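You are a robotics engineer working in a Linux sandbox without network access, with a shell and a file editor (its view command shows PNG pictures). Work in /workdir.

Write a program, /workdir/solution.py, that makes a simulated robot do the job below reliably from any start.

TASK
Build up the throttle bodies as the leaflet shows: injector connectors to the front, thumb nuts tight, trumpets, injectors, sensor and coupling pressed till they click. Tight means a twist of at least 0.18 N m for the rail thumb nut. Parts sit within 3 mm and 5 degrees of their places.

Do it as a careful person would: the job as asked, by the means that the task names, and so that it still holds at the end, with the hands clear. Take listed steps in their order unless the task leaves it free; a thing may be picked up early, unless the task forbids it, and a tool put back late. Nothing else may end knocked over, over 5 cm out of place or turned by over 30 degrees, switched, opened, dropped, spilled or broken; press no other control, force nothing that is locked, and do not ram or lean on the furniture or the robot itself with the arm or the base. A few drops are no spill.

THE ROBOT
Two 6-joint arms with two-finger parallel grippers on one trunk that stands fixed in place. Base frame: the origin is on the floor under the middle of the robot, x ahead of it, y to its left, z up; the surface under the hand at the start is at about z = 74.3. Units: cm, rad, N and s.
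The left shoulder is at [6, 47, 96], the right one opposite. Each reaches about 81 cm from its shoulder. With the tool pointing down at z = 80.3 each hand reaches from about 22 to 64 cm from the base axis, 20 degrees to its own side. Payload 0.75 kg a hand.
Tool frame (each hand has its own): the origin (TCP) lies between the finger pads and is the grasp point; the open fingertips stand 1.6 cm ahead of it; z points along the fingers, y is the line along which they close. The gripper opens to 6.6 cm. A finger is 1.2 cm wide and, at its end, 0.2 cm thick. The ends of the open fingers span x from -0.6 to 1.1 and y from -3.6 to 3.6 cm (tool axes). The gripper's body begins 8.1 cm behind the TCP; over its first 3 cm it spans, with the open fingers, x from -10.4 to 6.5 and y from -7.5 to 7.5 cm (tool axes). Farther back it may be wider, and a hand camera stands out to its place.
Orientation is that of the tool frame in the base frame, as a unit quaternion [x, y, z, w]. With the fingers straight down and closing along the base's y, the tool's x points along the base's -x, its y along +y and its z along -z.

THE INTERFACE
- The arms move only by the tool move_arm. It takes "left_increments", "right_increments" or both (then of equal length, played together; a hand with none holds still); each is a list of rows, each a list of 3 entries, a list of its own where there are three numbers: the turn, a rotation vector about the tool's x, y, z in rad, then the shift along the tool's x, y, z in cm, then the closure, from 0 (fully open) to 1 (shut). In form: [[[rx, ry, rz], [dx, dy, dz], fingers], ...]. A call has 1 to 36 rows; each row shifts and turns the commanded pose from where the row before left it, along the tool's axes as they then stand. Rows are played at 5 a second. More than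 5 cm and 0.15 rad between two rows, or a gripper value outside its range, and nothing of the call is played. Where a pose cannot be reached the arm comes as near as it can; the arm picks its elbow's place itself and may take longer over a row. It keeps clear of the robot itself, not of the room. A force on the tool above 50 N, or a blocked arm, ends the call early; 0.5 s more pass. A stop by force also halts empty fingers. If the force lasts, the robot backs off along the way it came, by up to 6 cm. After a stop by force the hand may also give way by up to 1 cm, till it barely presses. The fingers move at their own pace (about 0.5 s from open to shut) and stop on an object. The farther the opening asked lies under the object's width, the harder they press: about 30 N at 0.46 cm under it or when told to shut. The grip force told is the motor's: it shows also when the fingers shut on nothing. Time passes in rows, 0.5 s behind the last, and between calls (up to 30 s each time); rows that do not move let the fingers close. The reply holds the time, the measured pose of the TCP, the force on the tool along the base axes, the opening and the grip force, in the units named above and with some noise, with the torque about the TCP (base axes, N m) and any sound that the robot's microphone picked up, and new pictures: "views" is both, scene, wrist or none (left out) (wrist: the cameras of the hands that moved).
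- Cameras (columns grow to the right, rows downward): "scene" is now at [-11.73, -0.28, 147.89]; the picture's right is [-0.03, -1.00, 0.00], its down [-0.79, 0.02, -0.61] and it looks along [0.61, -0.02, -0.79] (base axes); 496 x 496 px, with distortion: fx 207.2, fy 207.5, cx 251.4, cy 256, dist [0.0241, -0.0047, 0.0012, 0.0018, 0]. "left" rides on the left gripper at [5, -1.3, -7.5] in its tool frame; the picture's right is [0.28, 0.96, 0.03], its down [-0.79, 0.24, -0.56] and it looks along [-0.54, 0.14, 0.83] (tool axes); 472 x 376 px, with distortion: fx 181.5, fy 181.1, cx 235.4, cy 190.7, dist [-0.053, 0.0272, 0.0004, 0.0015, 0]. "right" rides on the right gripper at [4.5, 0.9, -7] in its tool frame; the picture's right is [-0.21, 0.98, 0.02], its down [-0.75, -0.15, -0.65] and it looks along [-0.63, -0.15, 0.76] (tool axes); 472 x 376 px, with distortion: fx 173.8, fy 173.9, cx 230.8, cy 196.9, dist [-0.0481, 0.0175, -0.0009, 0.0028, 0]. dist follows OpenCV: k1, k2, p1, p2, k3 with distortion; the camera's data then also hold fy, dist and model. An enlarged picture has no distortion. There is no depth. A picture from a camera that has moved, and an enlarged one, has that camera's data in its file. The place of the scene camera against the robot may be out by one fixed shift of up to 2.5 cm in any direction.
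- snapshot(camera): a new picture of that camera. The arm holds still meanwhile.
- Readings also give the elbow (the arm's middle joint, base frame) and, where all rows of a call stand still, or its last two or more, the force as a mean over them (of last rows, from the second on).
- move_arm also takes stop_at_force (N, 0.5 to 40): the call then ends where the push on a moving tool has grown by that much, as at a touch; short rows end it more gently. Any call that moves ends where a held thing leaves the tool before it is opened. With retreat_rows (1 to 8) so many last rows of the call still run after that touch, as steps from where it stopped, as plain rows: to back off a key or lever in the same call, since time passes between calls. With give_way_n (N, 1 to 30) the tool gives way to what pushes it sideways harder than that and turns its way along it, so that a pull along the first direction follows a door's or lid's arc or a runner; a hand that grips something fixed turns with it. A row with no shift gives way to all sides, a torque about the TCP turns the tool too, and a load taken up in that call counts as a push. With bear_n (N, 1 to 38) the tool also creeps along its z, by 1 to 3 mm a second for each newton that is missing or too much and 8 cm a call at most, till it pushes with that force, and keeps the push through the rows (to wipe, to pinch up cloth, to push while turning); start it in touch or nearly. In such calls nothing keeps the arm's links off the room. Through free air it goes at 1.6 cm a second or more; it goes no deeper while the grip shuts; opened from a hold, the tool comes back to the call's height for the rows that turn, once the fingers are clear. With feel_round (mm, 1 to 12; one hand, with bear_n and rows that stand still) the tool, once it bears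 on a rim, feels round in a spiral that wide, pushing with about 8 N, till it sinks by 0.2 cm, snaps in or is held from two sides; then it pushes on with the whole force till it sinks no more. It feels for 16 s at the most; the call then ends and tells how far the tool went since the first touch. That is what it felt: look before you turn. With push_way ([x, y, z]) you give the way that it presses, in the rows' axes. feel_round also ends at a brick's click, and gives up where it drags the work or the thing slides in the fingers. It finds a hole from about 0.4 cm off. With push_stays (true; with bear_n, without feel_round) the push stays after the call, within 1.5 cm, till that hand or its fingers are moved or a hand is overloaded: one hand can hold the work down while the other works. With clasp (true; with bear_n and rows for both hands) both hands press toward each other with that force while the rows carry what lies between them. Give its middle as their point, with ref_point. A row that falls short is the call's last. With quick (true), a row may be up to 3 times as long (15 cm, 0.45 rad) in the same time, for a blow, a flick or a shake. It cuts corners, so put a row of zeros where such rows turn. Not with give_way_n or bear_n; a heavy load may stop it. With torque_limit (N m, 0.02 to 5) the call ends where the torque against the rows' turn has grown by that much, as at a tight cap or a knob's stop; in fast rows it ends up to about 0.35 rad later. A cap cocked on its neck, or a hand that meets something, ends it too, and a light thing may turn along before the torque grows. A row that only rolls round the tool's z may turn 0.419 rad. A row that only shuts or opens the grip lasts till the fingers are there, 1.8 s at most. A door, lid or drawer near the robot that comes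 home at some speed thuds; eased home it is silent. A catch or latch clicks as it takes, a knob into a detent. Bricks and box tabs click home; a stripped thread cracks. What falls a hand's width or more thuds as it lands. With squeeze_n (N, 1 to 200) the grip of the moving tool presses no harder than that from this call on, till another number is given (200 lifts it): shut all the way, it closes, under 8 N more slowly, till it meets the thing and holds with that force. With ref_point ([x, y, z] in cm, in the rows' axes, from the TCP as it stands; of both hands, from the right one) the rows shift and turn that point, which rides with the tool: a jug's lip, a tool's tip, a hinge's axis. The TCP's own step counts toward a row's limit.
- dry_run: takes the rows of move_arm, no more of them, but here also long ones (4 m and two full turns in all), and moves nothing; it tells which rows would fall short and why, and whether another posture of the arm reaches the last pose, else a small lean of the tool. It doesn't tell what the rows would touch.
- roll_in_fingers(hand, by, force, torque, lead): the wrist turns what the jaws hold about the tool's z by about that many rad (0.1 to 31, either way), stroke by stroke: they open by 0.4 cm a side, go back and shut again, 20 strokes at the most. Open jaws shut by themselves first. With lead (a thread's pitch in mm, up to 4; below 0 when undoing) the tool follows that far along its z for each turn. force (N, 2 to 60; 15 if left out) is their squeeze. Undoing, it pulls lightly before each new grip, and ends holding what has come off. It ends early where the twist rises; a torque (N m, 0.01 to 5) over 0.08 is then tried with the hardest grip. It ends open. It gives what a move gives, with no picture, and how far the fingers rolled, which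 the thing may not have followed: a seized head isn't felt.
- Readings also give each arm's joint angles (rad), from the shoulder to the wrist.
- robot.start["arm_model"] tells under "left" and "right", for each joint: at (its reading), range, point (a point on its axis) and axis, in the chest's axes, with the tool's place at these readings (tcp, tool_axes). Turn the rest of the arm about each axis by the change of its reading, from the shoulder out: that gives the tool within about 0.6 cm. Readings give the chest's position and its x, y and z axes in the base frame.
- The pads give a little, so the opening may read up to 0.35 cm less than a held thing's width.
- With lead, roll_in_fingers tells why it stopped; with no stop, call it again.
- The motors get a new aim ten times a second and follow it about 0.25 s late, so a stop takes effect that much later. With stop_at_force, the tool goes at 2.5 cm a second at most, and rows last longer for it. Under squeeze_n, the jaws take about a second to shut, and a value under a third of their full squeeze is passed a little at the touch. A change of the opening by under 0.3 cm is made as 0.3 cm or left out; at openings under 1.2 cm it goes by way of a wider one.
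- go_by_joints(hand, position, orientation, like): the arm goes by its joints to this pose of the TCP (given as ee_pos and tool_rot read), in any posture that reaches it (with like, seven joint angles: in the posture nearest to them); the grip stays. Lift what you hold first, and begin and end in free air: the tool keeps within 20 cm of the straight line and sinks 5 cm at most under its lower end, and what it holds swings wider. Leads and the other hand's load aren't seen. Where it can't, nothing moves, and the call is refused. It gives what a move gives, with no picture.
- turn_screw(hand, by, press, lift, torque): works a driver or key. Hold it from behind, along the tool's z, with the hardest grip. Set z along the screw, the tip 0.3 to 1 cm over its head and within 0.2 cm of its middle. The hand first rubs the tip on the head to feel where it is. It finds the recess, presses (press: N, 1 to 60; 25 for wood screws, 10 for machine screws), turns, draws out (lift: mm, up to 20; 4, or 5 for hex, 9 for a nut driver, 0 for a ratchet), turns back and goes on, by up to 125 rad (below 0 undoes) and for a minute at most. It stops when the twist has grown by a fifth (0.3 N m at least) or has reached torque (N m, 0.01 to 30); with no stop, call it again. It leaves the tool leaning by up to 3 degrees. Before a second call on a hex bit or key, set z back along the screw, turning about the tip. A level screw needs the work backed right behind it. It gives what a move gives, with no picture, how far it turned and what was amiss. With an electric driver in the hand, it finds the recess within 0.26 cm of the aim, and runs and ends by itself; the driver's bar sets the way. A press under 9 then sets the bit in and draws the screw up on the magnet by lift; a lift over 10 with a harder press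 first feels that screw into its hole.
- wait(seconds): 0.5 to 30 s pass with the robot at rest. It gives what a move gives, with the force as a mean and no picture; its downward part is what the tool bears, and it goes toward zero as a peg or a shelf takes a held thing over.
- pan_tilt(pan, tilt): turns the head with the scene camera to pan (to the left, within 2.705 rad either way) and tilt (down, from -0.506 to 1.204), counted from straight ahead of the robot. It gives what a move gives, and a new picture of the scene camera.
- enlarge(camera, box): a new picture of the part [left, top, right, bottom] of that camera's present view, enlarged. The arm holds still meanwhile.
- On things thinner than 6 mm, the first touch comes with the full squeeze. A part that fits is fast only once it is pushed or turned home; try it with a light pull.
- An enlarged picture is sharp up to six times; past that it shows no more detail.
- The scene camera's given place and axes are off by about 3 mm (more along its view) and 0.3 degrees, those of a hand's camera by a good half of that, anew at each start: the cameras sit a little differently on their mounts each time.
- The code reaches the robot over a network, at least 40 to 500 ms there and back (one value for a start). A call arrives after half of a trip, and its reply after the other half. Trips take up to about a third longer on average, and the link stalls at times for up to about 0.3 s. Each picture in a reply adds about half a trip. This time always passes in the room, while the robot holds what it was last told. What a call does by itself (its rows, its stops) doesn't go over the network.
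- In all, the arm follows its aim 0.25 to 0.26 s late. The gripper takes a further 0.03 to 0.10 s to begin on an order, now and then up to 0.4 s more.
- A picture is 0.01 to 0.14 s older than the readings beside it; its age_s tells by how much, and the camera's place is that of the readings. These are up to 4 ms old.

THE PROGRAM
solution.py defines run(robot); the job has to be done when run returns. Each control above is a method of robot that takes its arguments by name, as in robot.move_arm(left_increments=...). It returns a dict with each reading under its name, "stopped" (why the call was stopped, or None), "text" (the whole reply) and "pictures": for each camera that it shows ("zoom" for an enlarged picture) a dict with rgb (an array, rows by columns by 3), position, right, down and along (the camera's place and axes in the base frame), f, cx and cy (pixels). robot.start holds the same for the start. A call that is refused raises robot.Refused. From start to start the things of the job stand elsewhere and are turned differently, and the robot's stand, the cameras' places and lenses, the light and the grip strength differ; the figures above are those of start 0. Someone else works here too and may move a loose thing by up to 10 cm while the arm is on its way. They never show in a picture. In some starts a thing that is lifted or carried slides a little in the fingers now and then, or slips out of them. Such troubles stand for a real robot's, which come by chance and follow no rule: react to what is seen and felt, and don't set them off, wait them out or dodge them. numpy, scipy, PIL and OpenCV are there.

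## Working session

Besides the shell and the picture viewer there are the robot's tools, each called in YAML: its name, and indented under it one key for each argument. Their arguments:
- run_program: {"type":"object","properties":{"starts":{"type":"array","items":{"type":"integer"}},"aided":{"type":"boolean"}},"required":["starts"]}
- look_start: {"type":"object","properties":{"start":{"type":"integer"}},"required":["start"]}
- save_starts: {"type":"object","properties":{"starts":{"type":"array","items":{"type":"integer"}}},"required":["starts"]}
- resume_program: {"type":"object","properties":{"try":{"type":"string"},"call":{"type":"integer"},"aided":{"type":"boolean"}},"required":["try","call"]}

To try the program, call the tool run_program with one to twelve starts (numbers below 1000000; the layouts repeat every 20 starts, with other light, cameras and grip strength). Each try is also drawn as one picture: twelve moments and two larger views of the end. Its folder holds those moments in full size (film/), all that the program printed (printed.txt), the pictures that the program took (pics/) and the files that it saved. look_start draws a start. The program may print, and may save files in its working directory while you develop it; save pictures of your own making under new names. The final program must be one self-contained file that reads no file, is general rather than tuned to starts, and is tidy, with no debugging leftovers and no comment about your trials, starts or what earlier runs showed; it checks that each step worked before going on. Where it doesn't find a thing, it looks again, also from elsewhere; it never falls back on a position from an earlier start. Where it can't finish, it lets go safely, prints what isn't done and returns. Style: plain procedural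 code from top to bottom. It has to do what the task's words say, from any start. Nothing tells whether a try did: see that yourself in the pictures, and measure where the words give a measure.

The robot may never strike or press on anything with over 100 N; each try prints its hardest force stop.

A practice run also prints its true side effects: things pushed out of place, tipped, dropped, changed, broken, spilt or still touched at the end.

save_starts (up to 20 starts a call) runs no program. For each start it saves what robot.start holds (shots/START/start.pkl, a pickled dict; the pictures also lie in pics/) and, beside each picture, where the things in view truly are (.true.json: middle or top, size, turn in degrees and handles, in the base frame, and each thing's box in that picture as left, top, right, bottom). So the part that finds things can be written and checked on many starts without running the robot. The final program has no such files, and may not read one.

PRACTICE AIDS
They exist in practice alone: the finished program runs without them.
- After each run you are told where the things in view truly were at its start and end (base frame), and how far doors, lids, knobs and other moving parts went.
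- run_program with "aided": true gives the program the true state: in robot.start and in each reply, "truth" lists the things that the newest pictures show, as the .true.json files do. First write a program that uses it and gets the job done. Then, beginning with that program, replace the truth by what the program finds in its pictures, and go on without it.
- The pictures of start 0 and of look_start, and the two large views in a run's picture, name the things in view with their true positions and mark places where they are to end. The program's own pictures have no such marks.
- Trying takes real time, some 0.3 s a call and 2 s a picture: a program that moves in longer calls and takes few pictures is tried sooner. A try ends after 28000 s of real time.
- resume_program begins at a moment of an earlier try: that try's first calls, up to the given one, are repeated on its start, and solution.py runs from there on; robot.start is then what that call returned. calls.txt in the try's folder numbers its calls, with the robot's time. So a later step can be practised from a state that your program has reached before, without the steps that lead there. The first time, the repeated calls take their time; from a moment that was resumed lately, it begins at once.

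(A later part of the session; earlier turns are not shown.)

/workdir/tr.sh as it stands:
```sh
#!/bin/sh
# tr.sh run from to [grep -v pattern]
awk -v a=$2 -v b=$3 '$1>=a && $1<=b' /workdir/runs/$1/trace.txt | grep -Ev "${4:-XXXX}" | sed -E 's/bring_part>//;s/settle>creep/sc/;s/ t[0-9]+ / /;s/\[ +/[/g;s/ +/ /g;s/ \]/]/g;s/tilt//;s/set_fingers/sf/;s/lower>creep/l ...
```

```bash
cd /workdir; ./tr.sh 080_start414 238 298 'see_bank|park|grip>sc' | cut -c1-125 | head -70
```

```text
238 SEE see_load l injector [0.05 0.04 -0.02 0.36 -0. 0.08] q 0.76
239 dab>sc l injector p[7.31 -3.43 4.27] [-0.1 0.2] yaw0.4 F[-1 6 2] gap1.42 g33.2 T-0.01 
240 dab>lo l injector p[7.25 -3.43 3.71] [0.3 -0.1] yaw0.1 F[-4 12 1] gap1.42 g33.3 T0.02 
241 dab>lo l injector p[7.75 -3.38 3.72] [-0.7 -0.4] yaw-0.3 F[0 0 2] gap1.42 g33.1 T0.04 
242 dab>lo l injector p[7.45 -3.49 3.31] [0.2 -0.] yaw-0.3 F[-3 7 3] gap1.42 g33.2 T-0.04 
243 dab>lo l injector p[7.46 -3.52 3.3] [0.1 0.3] yaw-0.3 F[-3 7 4] gap1.42 g32.7 T-0.02 
244 dab>lo l injector p[7.56 -3.34 3.31] [-0.4 0.1] yaw0.4 F[-1 2 5] gap1.42 g33.0 T0.02 
245 insert>dab>relax l injector p[7.54 -3.33 3.31] [-0.4 0.1] yaw0.4 F[4 -13 2] gap1.42 g33.0 T0.04 
246 SEE see_load l injector [-0.09 0.03 0.07 0.64 1.66 0.25] q 0.72
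247 insert>line_up>glide l injector p[7.1 -3.45 5.3] [-0.4 0.1] yaw-0.1 F[5 -14 -3] gap1.42 g33.5 T0.03 
249 SEE see_load l injector [0.09 -0.05 -0.06 -1.21 -1.06 -0.08] q 0.77
250 insert>line_up>glide l injector p[7.18 -3.66 5.4] [-0.4 -0.2] yaw-0.5 F[-4 13 0] gap1.42 g32.9 T0.03 
252 SEE see_load l injector [-0.02 0.02 0.05 -0.03 -0.11 0.19] q 0.78
253 dab>sc l injector p[7.34 -3.58 4.2] [-0.7 0.1] yaw-0.1 F[-3 7 2] gap1.42 g32.7 T0.05 
254 dab>sc l injector p[7.31 -3.48 4.08] [-0.6 -0.] yaw-0.0 F[-3 7 0] gap1.42 g32.7 T0.03 
255 dab>lo l injector p[7.16 -3.28 3.61] [0.1 -0.2] yaw-0.1 F[-4 10 1] gap1.42 g32.9 T0.03 
256 dab>lo l injector p[7.56 -3.21 3.54] [-0.8 -0.4] yaw-0.2 F[0 4 1] gap1.42 g33.0 T0.02 
257 dab>lo l injector p[7.35 -3.35 3.25] [-0.5 -0.1] yaw-0.1 F[-1 5 2] gap1.42 g33.4 T-0.03 
258 dab>lo l injector p[7.32 -3.36 3.23] [-0.2 -0.1] yaw-0.0 F[-1 5 3] gap1.42 g33.0 T0.01 
259 dab>lo l injector p[7.23 -3.33 2.53] [-0. 0.1] yaw0.2 F[-1 7 0] gap1.42 g32.6 T-0.01 
260 insert>dab>relax l injector p[7.26 -3.3 2.48] [-0.2 0.] yaw0.3 F[5 -14 0] gap1.42 g32.5 T0.02 
261 SEE see_load l injector [0.12 -0.15 -0.07 -2.86 -3.02 3.48] q 0.77
262 EVENT move_arm {'heard': 'snap'} 
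262 insert>sf l injector p[7.48 -3.02 2.45] [-2.8 -3.6] yaw3.6 F[0 0 1] gap2.37 g0.1 T0.02 snap
263 insert>draw_off>relax l injector p[7.44 -3.04 2.44] [-2.7 -3.6] yaw3.6 F[1 -1 -1] gap2.37 g0.1 T-0.04 
264 insert>draw_off>sf l - p[7.44 -3.12 6.46] [16.7 16.4] yaw-135.3 F[1 -2 -1] gap2.37 g0.1 T-0.05 
265 insert>draw_off>creep l - p[6.95 -3.45 9.99] [16.2 16.5] yaw-135.0 F[4 -12 -2] gap2.37 g0.2 T0.01 
268 inspect>hover>travel r - p[7.64 -3.53 11.4] [-1.2 2.1] yaw8.2 F[0 1 3] gap5.54 g0.1 T-0.01 
270 SEE inspect r injector [0.13 -0.26 -1.53 2.74 3.69 11.65] q 0.76
270 SITS injector [7.37 -3.36 2.39] [-0.1 0.3] 15.5
271 pick>grip>travel r - p[7.69 -3.58 11.93] [-1.6 0.7] yaw15.6 F[1 0 3] gap4.54 g0.1 T-0.01 
273 grip>sc r - p[7.56 -3.65 9.74] [-0.9 -0.1] yaw15.6 F[-3 -3 2] gap2.43 g0.0 T-0.01 
274 grip>sc r - p[7.38 -3.32 9.59] [-1.1 1.] yaw15.6 F[-1 -1 1] gap2.43 g0.1 T-0.02 
275 grip>sc r - p[7.37 -3.24 8.32] [-1.1 0.2] yaw15.5 F[-3 -2 3] gap2.43 g0.2 T0.03 
276 grip>sc r - p[7.51 -3.28 6.93] [-0.2 -0.3] yaw14.9 F[-1 -2 3] gap2.43 g0.0 T-0.01 
277 grip>sc r - p[7.41 -3.3 6.81] [-0.4 -0.2] yaw15.3 F[-1 -2 3] gap2.43 g0.2 T-0.02 
278 pick>grip>sf r - p[7.38 -3.34 6.81] [-0.3 0.2] yaw15.5 F[-1 -3 1] gap0.78 g20.1 T0.0 
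279 pick>grip>sf r - p[7.38 -3.34 6.81] [-0.3 0.2] yaw15.5 F[-2 -4 1] gap0.78 g20.1 T0.03 
280 pick>sf r injector p[7.37 -3.36 2.39] [-0.1 0.3] yaw15.5 F[-2 -4 1] gap0.78 g20.4 T0.03 
281 pick>strain r injector p[7.37 -3.36 2.4] [-0.1 0.3] yaw15.5 F[-1 -4 -1] gap0.77 g20.1 T-0.03 
282 pick>strain r injector p[7.37 -3.35 2.4] [-0.1 0.3] yaw15.5 F[-2 -4 -5] gap0.77 g20.9 T-0.01 
283 pick>strain r injector p[7.36 -3.35 2.4] [-0.1 0.3] yaw15.5 F[-1 -2 -6] gap0.78 g20.2 T-0.02 
284 pick>strain r injector p[7.36 -3.34 2.39] [-0. 0.3] yaw15.5 F[-1 -3 -7] gap0.77 g19.7 T0.05 
285 pick>strain r injector p[7.36 -3.34 2.39] [-0. 0.3] yaw15.5 F[-1 -3 -10] gap0.77 g19.7 T0.0 
286 pick>strain r injector p[7.32 -3.35 2.45] [-0. 0.4] yaw15.5 F[-1 -3 -13] gap0.78 g19.9 T-0.01 
287 pick>strain r injector p[7.32 -3.32 2.49] [-0.1 0.3] yaw15.5 F[-1 -2 -13] gap0.78 g19.9 T0.01 
288 pick>strain r injector p[7.33 -3.29 2.55] [-0.2 0.3] yaw15.5 F[-2 -5 -16] gap0.78 g20.0 T-0.02 
289 pick>strain r injector p[7.16 -3.19 2.93] [0.2 0.1] yaw15.6 F[-2 -5 -15] gap0.78 g20.3 T0.01 
290 pick>strain r injector p[7.09 -3.04 3.23] [0.3 -0.4] yaw15.5 F[-3 -7 -16] gap0.78 g20.4 T-0.03 
291 pick>strain r injector p[6.89 -2.92 3.65] [0.9 -0.6] yaw15.8 F[-3 -7 -14] gap0.82 g20.9 T0.01 
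292 pick>strain r injector p[6.65 -2.81 4.22] [1.5 -0.6] yaw15.7 F[-3 -7 -14] gap0.83 g21.7 T0.07 
293 pick>strain>relax r injector p[6.7 -2.78 4.14] [1.5 -0.8] yaw15.7 F[1 4 -9] gap0.83 g21.2 T-0.02 
294 pick>creep r injector p[6.85 -4.12 2.94] [0. 1.] yaw15.9 F[-9 0 -4] gap0.77 g19.6 T0.08 
295 pick>draw_off>relax r injector p[6.82 -4.17 2.92] [0.1 1.] yaw15.9 F[-1 1 -6] gap0.77 g19.2 T-0.02 
296 pick>draw_off>sf r - p[6.89 -4.13 7.26] [-0. -0.6] yaw15.9 F[-1 -1 -2] gap2.37 g0.0 T-0.01 
297 pick>draw_off>creep r - p[6.91 -4.04 10.72] [-1.7 0.5] yaw16.1 F[3 6 -4] gap2.37 g0.1 T-0.03 
297 PRINT Trying again: the injector does not come off its seat
```

```bash
cd /workdir && wc -l src/*.py lib.py && cat src/h_handle.py
```

```text
    70 src/a_geometry.py
   150 src/b_shapes.py
   296 src/c_vision.py
   293 src/d_arms.py
   117 src/e_calibrate.py
   219 src/f_survey.py
   216 src/g_plan.py
   258 src/h_handle.py
   308 src/i_fit.py
   195 src/j_run.py
  2122 lib.py
  4244 total
# ---------------------------------------------------------------- handling

def see_load(hand):
    """Fits the held part afresh, since it may have slid or swung in the fingers. A ring has to show outside both."""
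    arm, tool = job.arms[hand], tool_pose(hand)
    part, part.pose = arm.load, held_pose(hand)
    if part.kind == 'ring':
        points = np.vstack([np.zeros((0, 3))] + rubber(close_up(hand, part, 1.5), centre_of(part)))
        ends = apply(tool, [(1, side * (finger_gap(hand) / 2 + 0.5), 1.3) for side in (1, -1)])
        pose, score = part.pose, all(np.sum(norm((points - end)[:, :2], axis=1) < 0.6) > 10 for end in ends)
    else:
        spread = [0.25, 0.1, 0.25, 0.015, 0.1, 0.05]
        pose, score = match(close_up(hand, part), part.kind, [part.pose], 0.7, spread, tool[:3, :3])
        if score < SURE + 0.08:
            swings = [nudge(np.r_[0, 0, 0, angle * DEG * tool[:3, 1]], apply(tool, (0.3, 0, 1))) @ part.pose
                      for angle in sorted(range(-48, 49, 8), key=abs)]
            swung, better = match(close_up(hand, part, 1.5), part.kind, swings, 1.5, spread, tool[:3, :3])
            if better > score + 0.05:
                pose, score = swung, better
    if score < SURE - 0.07 or finger_gap(hand) < 0.3:
        raise Trouble(f'the {part.kind} is not in the fingers as it should be')
    part.pose, arm.grasp = pose, inverse(pose) @ tool


def slide_rail(picture, pose, least=0.0):
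    """The rail's long edges do not tell where it is lengthwise; gives the pose slid to where it covers most red."""
    line = np.array(list(product(np.arange(-25, 25, 0.125), (-0.55, 0.55), [2.1]))) * job.scale
    line = line[in_view(picture, shape_of('rail'), pose, line)]
    red = at_pixels(colour_maps(picture)['r'], project(picture, apply(pose, line))) - 0.3
    gains = {x: red[abs(line[:, 0] - x) < 12.8 * job.scale].sum() - 0.4 * abs(x) for x in np.arange(-12, 12, 0.25)}
    slide = max(gains, key=gains.get)
    return pose @ shift(x=slide * (abs(slide) > least))


def see_rail(hand):
    """The hand's camera looks along the held rail, so the head's tells where it is lengthwise against the bank."""
    arm, tool = job.arms[hand], tool_pose(hand)
    across = close_up('scene', job.bank)
    seen, _ = match(across, 'bank', [level(job.bank.pose)], 1.0, [0.5, 0.5, 0.1, 0.002, 0.002, 0.05])
    across.pose = job.bank.pose @ inverse(seen) @ across.pose
    pose = slide_rail(screen(across, arm.load), arm.load.pose)
    pose, _, _ = fit([across, close_up(hand, arm.load)], shape_of('rail'), pose, [1, 0.1, 0.2, 0.015, 0.06, 0.03],
                     tool[:3, :3], reaches=(14, 12, 10, 8, 6, 4, 3, 2, 2))
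    arm.load.pose, arm.grasp = pose, inverse(pose) @ tool


def see_loose(hand, part):
    """Fits a loose part afresh from close by, and makes sure that it lies where and how it was thought to.

    If it fits poorly, a second look allows for more error in the camera's aim.
    """
    expected, place, best = part.pose, centre_of(part), (part.pose, 0)
    for doubt in (1, 2):
        picture, pose = close_up(hand, part, 1.2 * doubt), expected
        spread = np.array([0.8, 0.8, 0.3, 0.01, 0.01, 0.15]) * doubt ** np.array([1, 1, 1, 2, 2, 0])
        if part.kind == 'rail':
            pose = slide_rail(picture, match(picture, 'rail', [pose], 1.5, spread)[0], 1.5)
        middle = apply(pose, shape_of(part.kind).centre)
        guesses = [shift(z=rise * doubt) @ pose for rise in (0, 0.6, -0.6)]
        guesses += [shift(*middle[:2]) @ turn(z=bearing(pose[:, 0])) @ rest
                    for rest in resting_poses(part.kind, job.table) if abs(rest[2, 2] - expected[2, 2]) > 0.5]
        pose, score = match(picture, part.kind, guesses, 0.5 + doubt, spread)
        if score > best[1] + 0.05:
            best = pose, score
        if score > SURE + 0.06:
            break
    part.pose, score = best
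    if score < SURE:
        forget(part)
    if score < SURE or abs(part.pose[2, 2] - expected[2, 2]) > 0.5 or norm(centre_of(part) - place) > 3:
        raise Trouble(f'the {part.kind} does not lie as it did')


def grip(way):
    """Takes hold of a part in a planned way, after a look at it from above."""
    part, data, hand, grasp, arm = way.part, way.data, way.hand, way.grasp, job.arms[way.hand]
    park(HANDS[hand == 'left'])
    arm.closure = 1 - max(data.opening, 4.5) / OPEN
    back = unit(UP - (part.pose @ grasp)[:3, 2])
    travel(hand, backed_off(hand, part.pose @ grasp, 5 * back))
    if part.seat is None:
        see_loose(hand, part)
    else:
        see_bank(hand)
    arm.closure = 1 - data.opening / OPEN
    settle(hand, shift(*3 * back) @ part.pose @ grasp, within=0.3, slack=0.6)
    settle(hand, shift(*(data.bite + 0.7) * back) @ part.pose @ grasp, within=0.2, slack=0.3)
    if part.kind == 'ring':
        lower(hand, part.pose, grasp, -1.5)
    else:
        settle(hand, part.pose @ grasp, within=0.15)
    if part.kind == 'ring' or touching(hand):
        relax(hand)
    for squeeze in (4, 20) if data is STEM else [200]:
        set_fingers(hand, data.width * job.scale if part.kind == 'ring' else 0, squeeze)
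    if abs(finger_gap(hand) + 0.15 - data.width * job.scale) > 0.55 or finger_gap(hand) < 0.3:
        if part.seat is None:
            forget(part)
        raise Trouble(f'the fingers missed the {part.kind}')
    arm.load, part.seat = part, None
    arm.grasp = grasp if part.kind == 'ring' else inverse(part.pose) @ tool_pose(hand)


def strain(hand, depth, most=37):
    """Pushes straight down, harder and harder, until something clicks or the hand has sunk by the depth; then eases.

    With a depth below zero it pulls up until something pops off.
    """
    rest, start = job.arms[hand].aim, tool_pose(hand)[2, 3]
    give = np.sign(depth) * jacobian(hand, read_joints(hand), FINGERTIP)[2] / 100 / STIFFNESS
    for force in range(3, 60, 3):
        gone = (start - tool_pose(hand)[2, 3]) / depth
        if job.fastened == (depth > 0) or norm(job.reply[hand + '_contact_force']) > most or gone > 1:
            break
        command(hand, [rest - force * give] * 3)
    relax(hand)


def pick(way):
    """Grips a part, lifts it and checks that it came along. One that stays fast in its seat is let go again."""
    hand, part, seat = way.hand, way.part, way.part.seat
    grip(way)
    lifted = shift(z=4 if part.kind == 'ring' else max(2.5, way.data.entry + 1)) @ tool_pose(hand)
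    if seat is not None and job.fastened:
        part.seat, job.stuck = seat, True
        set_fingers(hand, 0)
        strain(hand, -1.5)
        if job.fastened:
            creep(hand, part.pose @ job.arms[hand].grasp)
            draw_off(hand, way.data.opening)
            raise Trouble(f'the {part.kind} does not come off its seat')
        part.seat, job.stuck = None, False
    creep(hand, lifted)
    see_load(hand)


def lower(hand, goal, grasp, least=-0.6):
    """Lowers a frame that rides with the tool toward a pose until it bears on something; gives its height there.

    After the first stretch it is no longer steered, but left to what guides it.
    """
    heights = [np.inf, np.inf]
    while True:
        heights.append((tool_pose(hand) @ inverse(grasp) - goal)[2, 3])
        if heights[-3] - heights[-1] < 0.12 or heights[-1] < least or touching(hand):
            return heights[-1]
        pose = tool_pose(hand) if heights[2] - heights[-1] > 1.5 else shift(z=heights[-1]) @ goal @ grasp
        creep(hand, shift(z=-0.35) @ pose, inverse(grasp)[:3, 3])


def line_up(hand, seat, planned):
    """Holds the load over its seat, allowing for how it is seen to have left the planned grasp."""
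    arm, part = job.arms[hand], job.arms[hand].load
    rise = (PARTS[part.kind].entry * job.scale + 2) * UP
    for look in range(4):
        swung = norm(step_of(inverse(planned) @ arm.grasp)[3:])
        if swung > 8 * DEG and best_goal(hand, [(job.bank.pose @ seat, 0)]) is None:
            raise Trouble(f'the {part.kind} has swung in the fingers')
        above = backed_off(hand, job.bank.pose @ seat @ arm.grasp, rise)
        (glide if norm((above - tool_pose(hand))[:2, 3]) < 4 else travel)(hand, above)
        part.pose = held_pose(hand)
        see_bank(hand)
        see_load(hand)
        if part.kind == 'rail':
            see_rail(hand)
        change = step_of(backed_off(hand, job.bank.pose @ seat @ arm.grasp, rise) @ inverse(above), above[:3, 3])
        if norm(change[3:5]) + (part.kind == 'rail') * norm(change[:2]) / HAND_LENGTH < (1.5 + look / 2) * DEG:
            break


def dab(hand, goal, number):
    """Sets the load down on its goal, or with each number farther beside it; tells whether it has entered.

    An injector stops short of home, as it cannot be turned any more once it has clicked. The rail has entered as soon
    as one end has, since it would jam on that stud if it were drawn back.
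    """
    arm, part = job.arms[hand], job.arms[hand].load
    data, stride = PARTS[part.kind], 0.1 if part.kind == 'rail' else 0.06
    spot = shift(*stride * np.sqrt(number) * turn(z=2.4 * number)[:2, 0]) @ goal
    settle(hand, shift(z=data.entry * job.scale + 0.6) @ spot @ arm.grasp, inverse(arm.grasp)[:3, 3], 0.1, 0.2)
    height = lower(hand, spot, arm.grasp, 0.6 if part.kind == 'injector' else -0.6)
    relax(hand)
    if job.fastened:
        return True
    see_load(hand)
    if part.kind != 'rail':
        offset = (part.pose - goal)[:3, 3]
        return max(height, offset[2]) < data.entered * job.scale and norm(offset[:2]) < 0.65
    see_rail(hand)
    offset = inverse(goal) @ part.pose
    return min(height, offset[2, 3] - abs(offset[2, 0]) * STUD_X[0] + 0.2) < data.entered * job.scale


def draw_off(hand, gap):
    """Takes the strain off the arm, opens the fingers and draws them away."""
    relax(hand)
    job.arms[hand].load = None
    set_fingers(hand, gap)
    creep(hand, shift(*3.5 * unit(UP - tool_pose(hand)[:3, 2])) @ tool_pose(hand))


def shed_rail(hand, rail):
    """Looks whether the rail that was just let go clings to a finger, and if so levers it off against the table."""
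    tool, picture = tool_pose(hand), close_up(hand, rail)
    lying, clinging = (match(picture, 'rail', [pose], 1.2, [0.4, 0.4, 0.3, 0.05, 0.05, 0.05])[1]
                       for pose in (rail.pose, held_pose(hand)))
    if clinging > max(lying, SURE - 0.1):
        for pitch in (0.3, -0.3):
            glide(hand, shift(z=-2) @ tool @ turn(y=pitch))
        glide(hand, tool)


def put_down(hand, shunned=(), hands=HANDS):
    """Sets the load down on the table; as it hangs in the fingers, if the arm cannot bring it into any goal's pose."""
    part, grasp = job.arms[hand].load, job.arms[hand].grasp
    goals = free_goals(part, shunned, hands)
    as_held = shift(z=job.table - apply(part.pose, shape_of(part.kind).cloud)[:, 2].min()) @ part.pose
    goal = best_goal(hand, goals + [(shift(*(pose - as_held)[:2, 3]) @ as_held, cost + 50) for pose, cost in goals])
    if goal is None:
        raise Trouble(f'there is no free place for the {part.kind}')
    travel(hand, backed_off(hand, goal @ grasp, 2.5 * UP))
    settle(hand, shift(z=0.9) @ goal @ grasp, within=0.3, slack=0.3)
    if part.kind != 'ring':
        lower(hand, goal, grasp)
    part.pose = goal
    draw_off(hand, PARTS[part.kind].opening)
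    if part.kind == 'rail':
        shed_rail(hand, part)


def tow(way):
    """Drags a far ring nearer over the table, since leaning fingers keep no safe hold of it."""
    step = (way.goal - way.part.pose)[:3, 3]
    grip(way)
    start = tool_pose(way.hand)
    follow(way.hand, [joints_for(way.hand, shift(*k / 8 * step) @ start) for k in range(1, 9)])
    way.part.pose = way.goal
    draw_off(way.hand, way.data.opening)


def insert(hand, seat):
    """Sets the load into or onto a seat on the bank and lets go; a round push fit is pressed home at once."""
    part, planned = job.arms[hand].load, job.arms[hand].grasp
    for number in range(12):
        line_up(hand, seat, planned)
        goal, job.efforts = job.bank.pose @ seat, 0
        entered = dab(hand, goal, number)
        if entered and not job.fastened and part.kind not in ('injector', 'rail', 'nut'):
            strain(hand, max((held_pose(hand) - goal)[2, 3], 0) + 0.6)
            entered = job.fastened or (held_pose(hand) - goal)[2, 3] < 0.7
        if entered:
            part.pose = held_pose(hand)
            part.seat = seat if job.fastened else inverse(job.bank.pose) @ part.pose
            set_fingers(hand, PARTS[part.kind].opening)
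            return draw_off(hand, PARTS[part.kind].opening)
    raise Trouble(f'the {part.kind} does not go onto its seat')
```

```bash
cd /workdir && cat src/i_fit.py
```

```text
# ---------------------------------------------------------------- work on mounted parts

# Per part: the height above its foot at which the fingertips work on it, and their opening on the way there.
HOLDS = {'sensor': (3.55, 2.6), 'injector': (4.72, 2.4), 'rail': (4, 3), 'nut': (0.9, 3.8), 'coupling': (2.55, 2.4),
         'short trumpet': (4.0, 0.7), 'long trumpet': (6.2, 0.7)}


def hover(hand, pose):
    """Holds a hand open above a pose over the bank, with the other hand out of the way."""
    park(HANDS[hand == 'left'])
    job.arms[hand].closure = 1 - 5.5 / OPEN
    travel(hand, backed_off(hand, pose, 4.5 * UP))
    see_bank(hand)


def inspect(part, seat):
    """Holds the handier hand over a mounted part and sees how it sits; gives that hand and how it is to point."""
    (height, gap), spot, tree = HOLDS[part.kind], (job.bank.pose @ seat)[:3, 3], surroundings(part)
    tips = shift(*spot + height * job.scale * UP)
    options = [(hand, pointing(bearing(spot - SHOULDERS[hand]), lean * DEG, spin * DEG) @ shift(*-FINGERTIP))
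               for hand, lean, spin in product(HANDS, range(0, 41, 8), (0, -40, 40, -80, 80))]
    costs = [posture_cost(hand, tips @ axes, gap, tree, {}) + 20 * (1 + axes[2, 2]) + norm(spot - SHOULDERS[hand]) / 99
             for hand, axes in options]
    if min(costs) == np.inf:
        raise Trouble(f'no hand reaches the {part.kind}')
    hand, axes = options[np.argmin(costs)]
    hover(hand, tips @ axes)
    picture, home = close_up(hand, part, 1.2), job.bank.pose @ seat
    guesses = [frame(part.pose[:3, :3], apply(home, rise * UP)) for rise in (1.6, 0.8, 0)] + [part.pose]
    if part.kind == 'rail':
        guesses = [home @ shift(z=2.3 * abs(perch)) @ turn(y=6 * DEG * perch) for perch in (0, 1, -1)] + [part.pose]
    pose, score = match(picture, part.kind, guesses, 0.6, [0.07, 0.07, 0.7, 0.04, 0.04, 0.15])
    if score > SURE - 0.07:
        part.pose, part.seat = pose, inverse(job.bank.pose) @ pose
    elif not job.fastened:
        forget(part)
        raise Trouble(f'the {part.kind} is not on its seat')
    return hand, axes


def face_front(hand, injector):
    """Grips an injector in its socket, turns it to face the front and tells whether it does.

    The grip is light at first, since a jolt may make the injector click, and then it turns no more.
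    """
    spread = [0.2, 0.2, 0.3, 0.04, 0.04, 0.15]
    for squeeze in (4, 20):
        set_fingers(hand, 0, squeeze)
        error = 0.0
        for look in range(4):
            guesses = [injector.pose @ turn(z=-share * error) for share in (1, 0.5, 0)]
            injector.pose, score = match(close_up(hand, injector, 1.2), 'injector', guesses, 0.6, spread)
            injector.seat = inverse(job.bank.pose) @ injector.pose
            error = bearing(injector.seat[:, 0])
            if abs(error) < 1.2 * DEG or job.fastened or look == 3:
                break
            roll_wrist(hand, error)
    return abs(error) < 2.5 * DEG and score > SURE - 0.07 and finger_gap(hand) > 0.3


def push_home(hand, axes, part):
    """Presses a part home by its stem; a trumpet, which slides in a grip from outside, with fingers spread in it.

    Fingers that slide down an injector turn it, so it is pressed by short stretches and set right before each.
    """
    (height, gap), hollow = HOLDS[part.kind], 'trumpet' in part.kind
    tips = shift(*apply(part.pose, (height - 2.1 * hollow) * job.scale * UP))
    job.arms[hand].closure = 1 - gap * job.scale / OPEN
    settle(hand, shift(z=1.5 + hollow) @ tips @ axes, within=0.1, slack=0.3)
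    settle(hand, tips @ axes, within=0.1)
    if part.kind == 'injector':
        for depth in (0.18, 0.2, 0.25, 1.5):
            if job.fastened or not face_front(hand, part):
                break
            strain(hand, depth)
            job.efforts += depth > 1
    else:
        set_fingers(hand, 2.6 * job.scale * hollow)
        strain(hand, 1.5)
        job.efforts += 1
    draw_off(hand, gap)


def ease_rail(rail, seat):
    """Nudges each end of the rail, the higher first, across its stud in case it is perched there, and pushes it down.

    Tells whether both ends are then felt to lie on their posts.
    """
    job.efforts, heights = job.efforts + 1, []
    for hand, x in sorted(zip(HANDS, sorted(STUD_X)), key=lambda pair: pair[1] * rail.seat[0, 2]):
        end, top = (seat @ shift(*np.array(point) * job.scale) for point in ((x, 0, 4.7), (0.82 * x, 0, 2)))
        ways = [pointing(way, lean) @ shift(*-FINGERTIP) for way, lean in product((0, np.pi), (0, 0.2, 0.4))]
        axes = min(ways, key=lambda way: posture_cost(hand, job.bank.pose @ end @ way, 4.5, surroundings(rail), {}))
        hover(hand, job.bank.pose @ end @ axes)
        for side in (0.35, -0.35):
            settle(hand, job.bank.pose @ end @ shift(y=side) @ axes, within=0.15, slack=0.2)
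            set_fingers(hand, PARTS['rail'].width * job.scale + 0.15)
            set_fingers(hand, 4.5)
        settle(hand, shift(z=4.6) @ job.bank.pose @ top @ axes, within=0.25, slack=0.3)
        set_fingers(hand, 0.4)
        height = lower(hand, job.bank.pose @ top, axes, -1)
        if height > 0.5:
            strain(hand, height - 0.3, 24)
            height = lower(hand, job.bank.pose @ top, axes, -1)
        heights.append(height)
        draw_off(hand, 0.4)
    return np.abs(heights).max() < 0.7


def over_neck(hand, seat, spin=0.0):
    """The tool's pose that has the wrist's axis in line with a neck and the fingertips level with its rim."""
    rim = apply(job.bank.pose @ seat, NECK * job.scale * UP)
    return shift(*rim) @ pointing(bearing(rim - SHOULDERS[hand]), 0, spin) @ shift(z=-FINGERTIP[2])


def neck_hands(seat):
    """The hands that reach a neck from straight above."""
    hands = [hand for hand in HANDS if reachable(hand, shift(z=1) @ over_neck(hand, seat))]
    if not hands:
        raise Trouble('no hand reaches the neck')
    return hands


def sweep_ring(hand, pose):
    """Works a ring over its neck as a tyre lever would: the fingertips go round on the rim inside it."""
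    settle(hand, shift(z=0.35) @ pose, within=0.1)
    set_fingers(hand, 3.3 * job.scale)
    lower(hand, pose, np.eye(4), -0.2)
    relax(hand)
    for angle in (-2.4, 2.4, 0):
        roll_wrist(hand, angle - read_joints(hand)[5], step=0.3)
    draw_off(hand, 2.2)


def place_ring(hand, seat):
    """Brings the held ring onto its neck."""
    ring = job.arms[hand].load
    travel(hand, backed_off(hand, over_neck(hand, seat), 2 * UP))
    see_bank(hand)
    see_load(hand)
    ring.seat = seat @ shift(z=NECK * job.scale)
    settle(hand, shift(z=1) @ over_neck(hand, seat), within=0.15, slack=0.3)
    sweep_ring(hand, over_neck(hand, seat))


def centre_ring(hand, offset, seat):
    """Reaches into a ring that lies askew on its neck, draws it to the middle and works it over the rim."""
    pose = over_neck(hand, seat)
    inside = shift(*np.clip(offset, -1.5, 1.5)) @ pose
    job.arms[hand].closure = 1 - PARTS['ring'].opening / OPEN
    glide(hand, backed_off(hand, inside, 3 * UP))
    settle(hand, shift(z=1.6) @ inside, within=0.2, slack=0.3)
    settle(hand, shift(z=0.55) @ inside, within=0.3)
    sweep_ring(hand, pose)


def check_ring(ring, seat):
    """Tells whether a ring lies round its neck and clear of the rim. One that lies askew is worked on again."""
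    hand = nearest_hand(centre_of(ring), neck_hands(seat))
    hover(hand, shift(z=1) @ over_neck(hand, seat))
    rim = apply(job.bank.pose @ seat, NECK * job.scale * UP)
    points = (np.vstack([rim] + rubber(zoom(hand, rim, 4.5), rim)) - rim)[:, :2]
    radii = norm(points, axis=1) / job.scale
    if np.sum(abs(radii - 1.65) < 0.15) > 15:
        centre_ring(hand, (points[radii < 4].min(0) + points[radii < 4].max(0)) / 2, seat)
        return False
    if np.sum(abs(radii - 2.3) < 0.4) < 150:
        forget(ring)
        raise Trouble('the ring is not on its neck')
    return True


def wring(hand, idle):
    """Grips a nut and turns it on in small steps; gives the highest twist that is felt above the idle one."""
    set_fingers(hand, 0)
    gain = 0.0
    for _ in range(12):
        if gain < 0.28 and read_joints(hand)[5] < HIGHEST[5] - 0.1:
            roll_wrist(hand, 0.05)
            gain = max(gain, twist(hand) - idle)
    roll_wrist(hand, -0.04)
    set_fingers(hand, HOLDS['nut'][1])
    roll_wrist(hand, -read_joints(hand)[5])
    return gain


def tighten(hand, seat):
    """Runs a nut down its stud stroke by stroke, and tells whether the twist has risen to well over 0.18 N m.

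    That counts only with a fresh grip, since fingertips that the nut has drawn down onto the rail resist as well.
    """
    (height, gap), running = HOLDS['nut'], []
    spot = apply(job.bank.pose @ seat, height * UP)
    pose = shift(*spot) @ pointing(bearing(spot - SHOULDERS[hand]), 0, -2.5) @ shift(z=-FINGERTIP[2])
    if not reachable(hand, pose):
        raise Trouble('no hand reaches the nut from straight above')
    job.arms[hand].closure = 1 - gap / OPEN
    follow(hand, [joints_for(hand, backed_off(hand, pose, 3.5 * UP))])
    settle(hand, shift(z=2.2) @ pose, np.zeros(3), within=0.15, slack=0.3)
    settle(hand, pose, np.zeros(3), within=0.1)
    try:
        for _ in range(14):
            set_fingers(hand, 0)
            roll_wrist(hand, 2.2 - read_joints(hand)[5], step=0.25, torque_limit=0.12)
            running.append(twist(hand))
            set_fingers(hand, gap)
            roll_wrist(hand, -2.5 - read_joints(hand)[5])
    except Trouble:
        if 'torque' not in str(job.reply['stopped']):
            raise
    for fresh in (False, True, True, True):
        gain = wring(hand, np.median(running[:5] or [0.07]))
        if fresh and not 0.12 < gain < 0.28:
            break
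    glide(hand, shift(z=4) @ tool_pose(hand))
    anchor(hand)
    return gain > 0.2


# ---------------------------------------------------------------- drawing the bank within reach

WORK_SPOT = np.array([25.5, -4.5])  # from the point between the shoulders


def bank_path(delay):
    """Poses from the bank's place to the work spot; with a delay it comes forward before it goes aside and turns."""
    goal = shift(*(shoulder('left') + shoulder('right'))[:2] / 2 + WORK_SPOT, job.table) @ turn(z=-np.pi / 2)
    step = step_of(goal @ inverse(job.bank.pose), job.bank.pose[:3, 3])
    count = int((norm(step[:3]) + 12 * abs(step[5])) * (1 + delay / 2) / 0.8) + 2
    return [nudge(step * np.r_[share, [share ** (1 + delay)] * 5], job.bank.pose[:3, 3]) @ job.bank.pose
            for share in np.linspace(0, 1, count)]


def first_leg(path):
    """A long way is cut into legs, between which the hands take hold afresh."""
    return path[:int(len(path) / np.ceil(len(path) / 26))]


def swept_by(path):
    """The points of the table that the bank's plate passes over."""
    plate = np.array(list(product(np.linspace(-15, 15, 31), np.linspace(-6, 6, 13), [0]))) * job.scale
    return np.vstack([apply(pose, plate)[:, :2] for pose in path])


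def post_grips(hand, path, *left_out):
    """The tool poses in which a hand holds its post of the bank all along a path, closing along the pull; or None."""
    post = np.array([-np.sign(SHOULDERS[hand][1]) * STUD_X[0], RAIL_Y, 5.4]) * job.scale
    tree, best = surroundings(*left_out), (np.inf, None)
    first, pull = bearing(apply(path[0], post) - SHOULDERS[hand]), unit(apply(path[-1], post) - apply(path[0], post))
    for offset, lean in product(range(-90, 91, 10), range(0, 57, 8)):
        axes = pointing(first + offset * DEG, lean * DEG)
        poses = [shift(*apply(pose, post)) @ axes @ shift(x=-0.2) for pose in path]
        cost = posture_cost(hand, poses[0], 3.4, tree, {}) + 4 - 4 * (axes[:3, 1] @ pull) ** 2 - 3 * axes[2, 2]
        free = deck_room(hand, apply(poses[-1], hand_shape(3.8).cloud)) > 1.5
        if cost < best[0] and free and all(reachable(hand, pose) for pose in poses):
            best = cost, poses
    return best[1]


def slide_bank(delay):
    """Slides the bank over the table by its two posts."""
    grasps_of = {hand: inverse(job.bank.pose) @ post_grips(hand, first_leg(bank_path(delay)))[0] for hand in HANDS}
    for hand, grasp in grasps_of.items():
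        job.arms[hand].closure = 1 - 3.4 / OPEN
        travel(hand, backed_off(hand, job.bank.pose @ grasp, 4 * UP))
        see_bank(hand)
        settle(hand, job.bank.pose @ grasp, within=0.12, slack=0.4)
        set_fingers(hand, 0)
        if abs(finger_gap(hand) - 1.3) > 0.4:
            raise Trouble("the fingers missed the bank's post")
    move_bank(level(job.bank.pose))
    path, rows = first_leg(bank_path(delay)), {}
    for hand in HANDS:
        tool = tool_pose(hand)
        poses = [frame(tool[:3, :3], (pose @ inverse(path[0]) @ tool)[:3, 3]) for pose in path[1:]]
        rows[hand] = rows_for(hand, aims_for(hand, [joints_for(hand, pose) for pose in poses]), 4)
    play(rows)
    relax(*HANDS)
    left, right = (tool_pose(hand)[:2, 3] for hand in HANDS)
    move_bank(shift(*(left + right) / 2, job.table) @ turn(z=bearing(right - left)) @ shift(y=-RAIL_Y * job.scale))
    job.shaken = True
    for hand in HANDS:
        job.arms[hand].offsets = []
        set_fingers(hand, 3.8)
        glide(hand, shift(z=7) @ tool_pose(hand))


def slide_plan():
    """A way to slide the bank past the rack: its delay, the points swept and the parts that lie in the way."""
    loose = loose_parts()
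    for delay in (0, 1, 3):
        path = bank_path(delay)
        lane, end = cKDTree(swept_by(path[3:])), cKDTree(swept_by(path[-1:]))
        grips = {hand: post_grips(hand, first_leg(path)) or post_grips(hand, first_leg(path), *loose) for hand in HANDS}
        if not all(grips.values()):
            continue
        blockers = []
        for thing in loose + things_of('rack'):
            cloud = apply(thing.pose, shape_of(thing.kind).cloud[::10])
            room = min(clearance(hand, pose, 3.8, cKDTree(cloud)) for hand in HANDS for pose in grips[hand][::3])
            if room < 0.5 or distance(lane, cloud[:, :2]) < 1.2 or distance(end, cloud[:, :2], 4) < 3.5:
                blockers.append(thing)
        if all(thing.kind != 'rack' for thing in blockers):
            hands = [apply(pose, hand_shape(3.8).cloud) for hand in HANDS for pose in grips[hand][::3]]
            return delay, [swept_by(path)] + [cloud[cloud[:, 2] < job.table + 8, :2] for cloud in hands], blockers
    raise Trouble('the bank cannot be drawn nearer')
```

```bash
cd /workdir && cat src/j_run.py
```

```text
# ---------------------------------------------------------------- the job

# The leaflet's steps: each part and the place of its foot on the bank.
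STEPS = ([('sensor', (-13.08, 3.0, 2.4))] + [('injector', (x, RAIL_Y, 2.4)) for x in BODY_X]
         + [('rail', (0, -3.28, 6.8)), ('nut', (-11.57, -3.34, 8.8)), ('nut', (11.5, -3.32, 8.8))]
         + [('coupling', (0, -3.33, 8.8))] + [('ring', (x, BODY_Y, 6.3)) for x in BODY_X[::-1]]
         + [(size + ' trumpet', (x, BODY_Y, 7.0)) for size, x in zip(('short', 'long', 'short'), BODY_X[::-1])])


def part_on(kind, seat):
    mounted = [part for part in things_of(kind) if part.seat is not None]
    return next((part for part in mounted if norm((part.seat - seat)[:2, 3]) < 3), None)


def set_aside(part, shunned=(), hands=HANDS):
    """Takes a part to a free place; if it is hemmed in, the nearest neighbour that may be in the hand's way instead."""
    if not holder():
        goals, place = free_goals(part, shunned, hands), centre_of(part)[:2]
        best = plan(part, goals)
        if best.cost == np.inf:
            best = plan(part, tow_goals(part) if part.kind == 'ring' else goals, far=True)
            if best.cost < np.inf and part.kind == 'ring':
                return tow(best)
        lane = place + np.arange(15)[:, None] * unit(shoulder(nearest_hand(place))[:2] - place)
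        zone = cKDTree(np.vstack([lane + 6 * way for way in circle(6, 4)]))
        for other in sorted(loose_parts(), key=lambda thing: norm(footprint(thing) - place, axis=1).min()):
            if best.cost == np.inf and other is not part and distance(zone, footprint(other), 4) < 4:
                shunned, hands = [*shunned, zone.data], HANDS
                best = plan(other, free_goals(other, shunned))
        if best.cost == np.inf:
            raise Trouble(f'no hand gets hold of the {part.kind}')
        pick(best)
    put_down(holder(), shunned, hands)


def bring_bank():
    """One round of drawing the bank to where both hands reach all its seats; tells whether it stands there."""
    survey(PARTS)
    if job.middle is None:
        job.middle = np.percentile([centre_of(thing)[1] for thing in job.things], (0, 100)).mean()
    if len(bank_path(0)) < 5:
        return True
    delay, swept, blockers = slide_plan()
    if blockers or holder():
        set_aside(max(blockers, key=lambda part: shape_of(part.kind).centre[2], default=None), swept)
    else:
        slide_bank(delay)
    return False


def bring_part(parts, seat):
    """Brings the handiest of some parts to a seat; if no grasp serves for that, nearer to a hand that could fit it."""
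    part = parts[0]
    if not holder():
        best = min((plan(some, seat_goals(part.kind, seat)) for some in parts), key=lambda option: option.cost)
        if best.cost < np.inf:
            pick(best)
    goals, hand = seat_goals(part.kind, seat), holder()
    goal = best_goal(hand, goals) if hand and job.arms[hand].load.kind == part.kind else None
    if goal is None:
        set_aside(part, hands=fitting_hands(part, goals) or HANDS)
    else:
        insert(hand, inverse(job.bank.pose) @ goal)


def bring_ring(rings, seat):
    """Brings the handiest ring to a neck, or else nearer to a hand that reaches the neck."""
    hands = neck_hands(seat)
    if not holder():
        best = min((plan(ring, [(ring.pose, 0)], hands) for ring in rings), key=lambda option: option.cost)
        if best.cost < np.inf:
            pick(best)
    if holder() in hands and job.arms[holder()].load.kind == 'ring':
        place_ring(holder(), seat)
    else:
        set_aside(min(rings, key=lambda ring: norm(centre_of(ring) - shoulder(hands[-1]))), hands=hands)


def work_on(kind, seat):
    """One round of work on a seat; tells whether its part is home."""
    part = part_on(kind, seat)
    if part is None or job.shaken:
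        survey()
    if len(bank_path(0)) > 12 and loose_parts('rail'):
        bring_bank()
        return False
    if part is None:
        if not loose_parts(kind):
            survey([kind])
        if not loose_parts(kind):
            raise Trouble(f'no {kind} is to be found')
        (bring_ring if kind == 'ring' else bring_part)(loose_parts(kind), seat)
        return False
    if kind == 'ring':
        return check_ring(part, seat)
    if job.fastened and kind != 'injector':
        return True
    felt = (part.seat - seat)[2, 3]
    hand, axes = inspect(part, seat)
    height, tilt = (part.seat - seat)[2, 3], np.arccos(min(part.seat[2, 2], 1))
    spin = abs(bearing(part.seat[:, 0])) if kind == 'injector' else 0
    if kind == 'rail' and job.efforts < 3:
        return max(felt, height) < 0.8 and not job.efforts or ease_rail(part, seat)
    if job.fastened and spin < 4.5 * DEG:
        return True
    if job.fastened and job.stuck:
        print(f'The {kind} has clicked home {spin / DEG:.0f} degrees askew and cannot be pulled off.')
        return True
    if job.efforts > 9 and height < 0.4 and spin < 4.5 * DEG:
        print(f'No click was heard, but the {kind} is pressed fully down.')
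        return True
    if job.fastened or kind == 'rail' or height > PARTS[kind].entered + 0.2 or tilt > 12 * DEG or spin > 25 * DEG:
        bring_part([part], seat)
    elif kind == 'nut':
        return tighten(hand, seat)
    else:
        push_home(hand, axes, part)
    return False


def recover(hand):
    """After a mishap: lets go of whatever is not safely held, and takes the hand up into free air."""
    arm = job.arms[hand]
    if tool_pose(hand)[2, 3] > job.table + 24 and arm.load is None:
        return anchor(hand)
    relax(hand)
    if arm.load and arm.load.seat is None:
        try:
            see_load(hand)
        except Trouble:
            if finger_gap(hand) > 0.5:
                put_down(hand)
            else:
                forget(arm.load)
            arm.load = None
    else:
        arm.load, squeeze = None, finger_gap(hand) - OPEN * (1 - arm.closure)
        set_fingers(hand, finger_gap(hand) + 1.5 * np.sign(squeeze) * (abs(squeeze) > 0.15))
    glide(hand, raised(hand, tool_pose(hand), np.clip(job.table + 18 - tool_pose(hand)[2, 3], 1, 8)))
    anchor(hand)


def persist(step, *arguments, rounds=18):
    """Repeats a round of work until it is done, recovering from mishaps; tells whether it got done."""
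    job.mishaps = 0
    for _ in range(rounds):
        try:
            if step(*arguments):
                return True
        except (Trouble, job.robot.Refused) as trouble:
            print(f'Trying again: {trouble}')
            job.shaken, job.mishaps = True, job.mishaps + 1
            for hand in HANDS:
                try:
                    recover(hand)
                except (Trouble, job.robot.Refused) as trouble:
                    print(f'While recovering: {trouble}')
    return False


def prepare():
    """Finds the bank and calibrates the arms on it."""
    clear_view()
    job.bank = Record(kind='bank', pose=find_bank(table_views()), seat=np.eye(4))
    job.things = [job.bank]
    calibrate()
    return True


def build(kind, place):
    seat, job.fastened, job.stuck = shift(*np.array(place) * job.scale), False, False
    if not persist(work_on, kind, seat):
        return False
    part_on(kind, seat).seat = seat
    return True


def stand_back():
    """Sets down whatever is still held and takes both hands away."""
    if holder():
        put_down(holder())
    for hand in HANDS:
        park(hand)
    return True


def run(robot):
    set_up(robot)
    undone = list(STEPS)
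    if persist(prepare, rounds=3) and persist(bring_bank):
        while undone and build(*undone[0]):
            undone.pop(0)
    if job.things:
        persist(stand_back, rounds=3)
    print('Not mounted: ' + ', '.join(kind for kind, _ in undone) if undone else 'All parts are mounted.')
```

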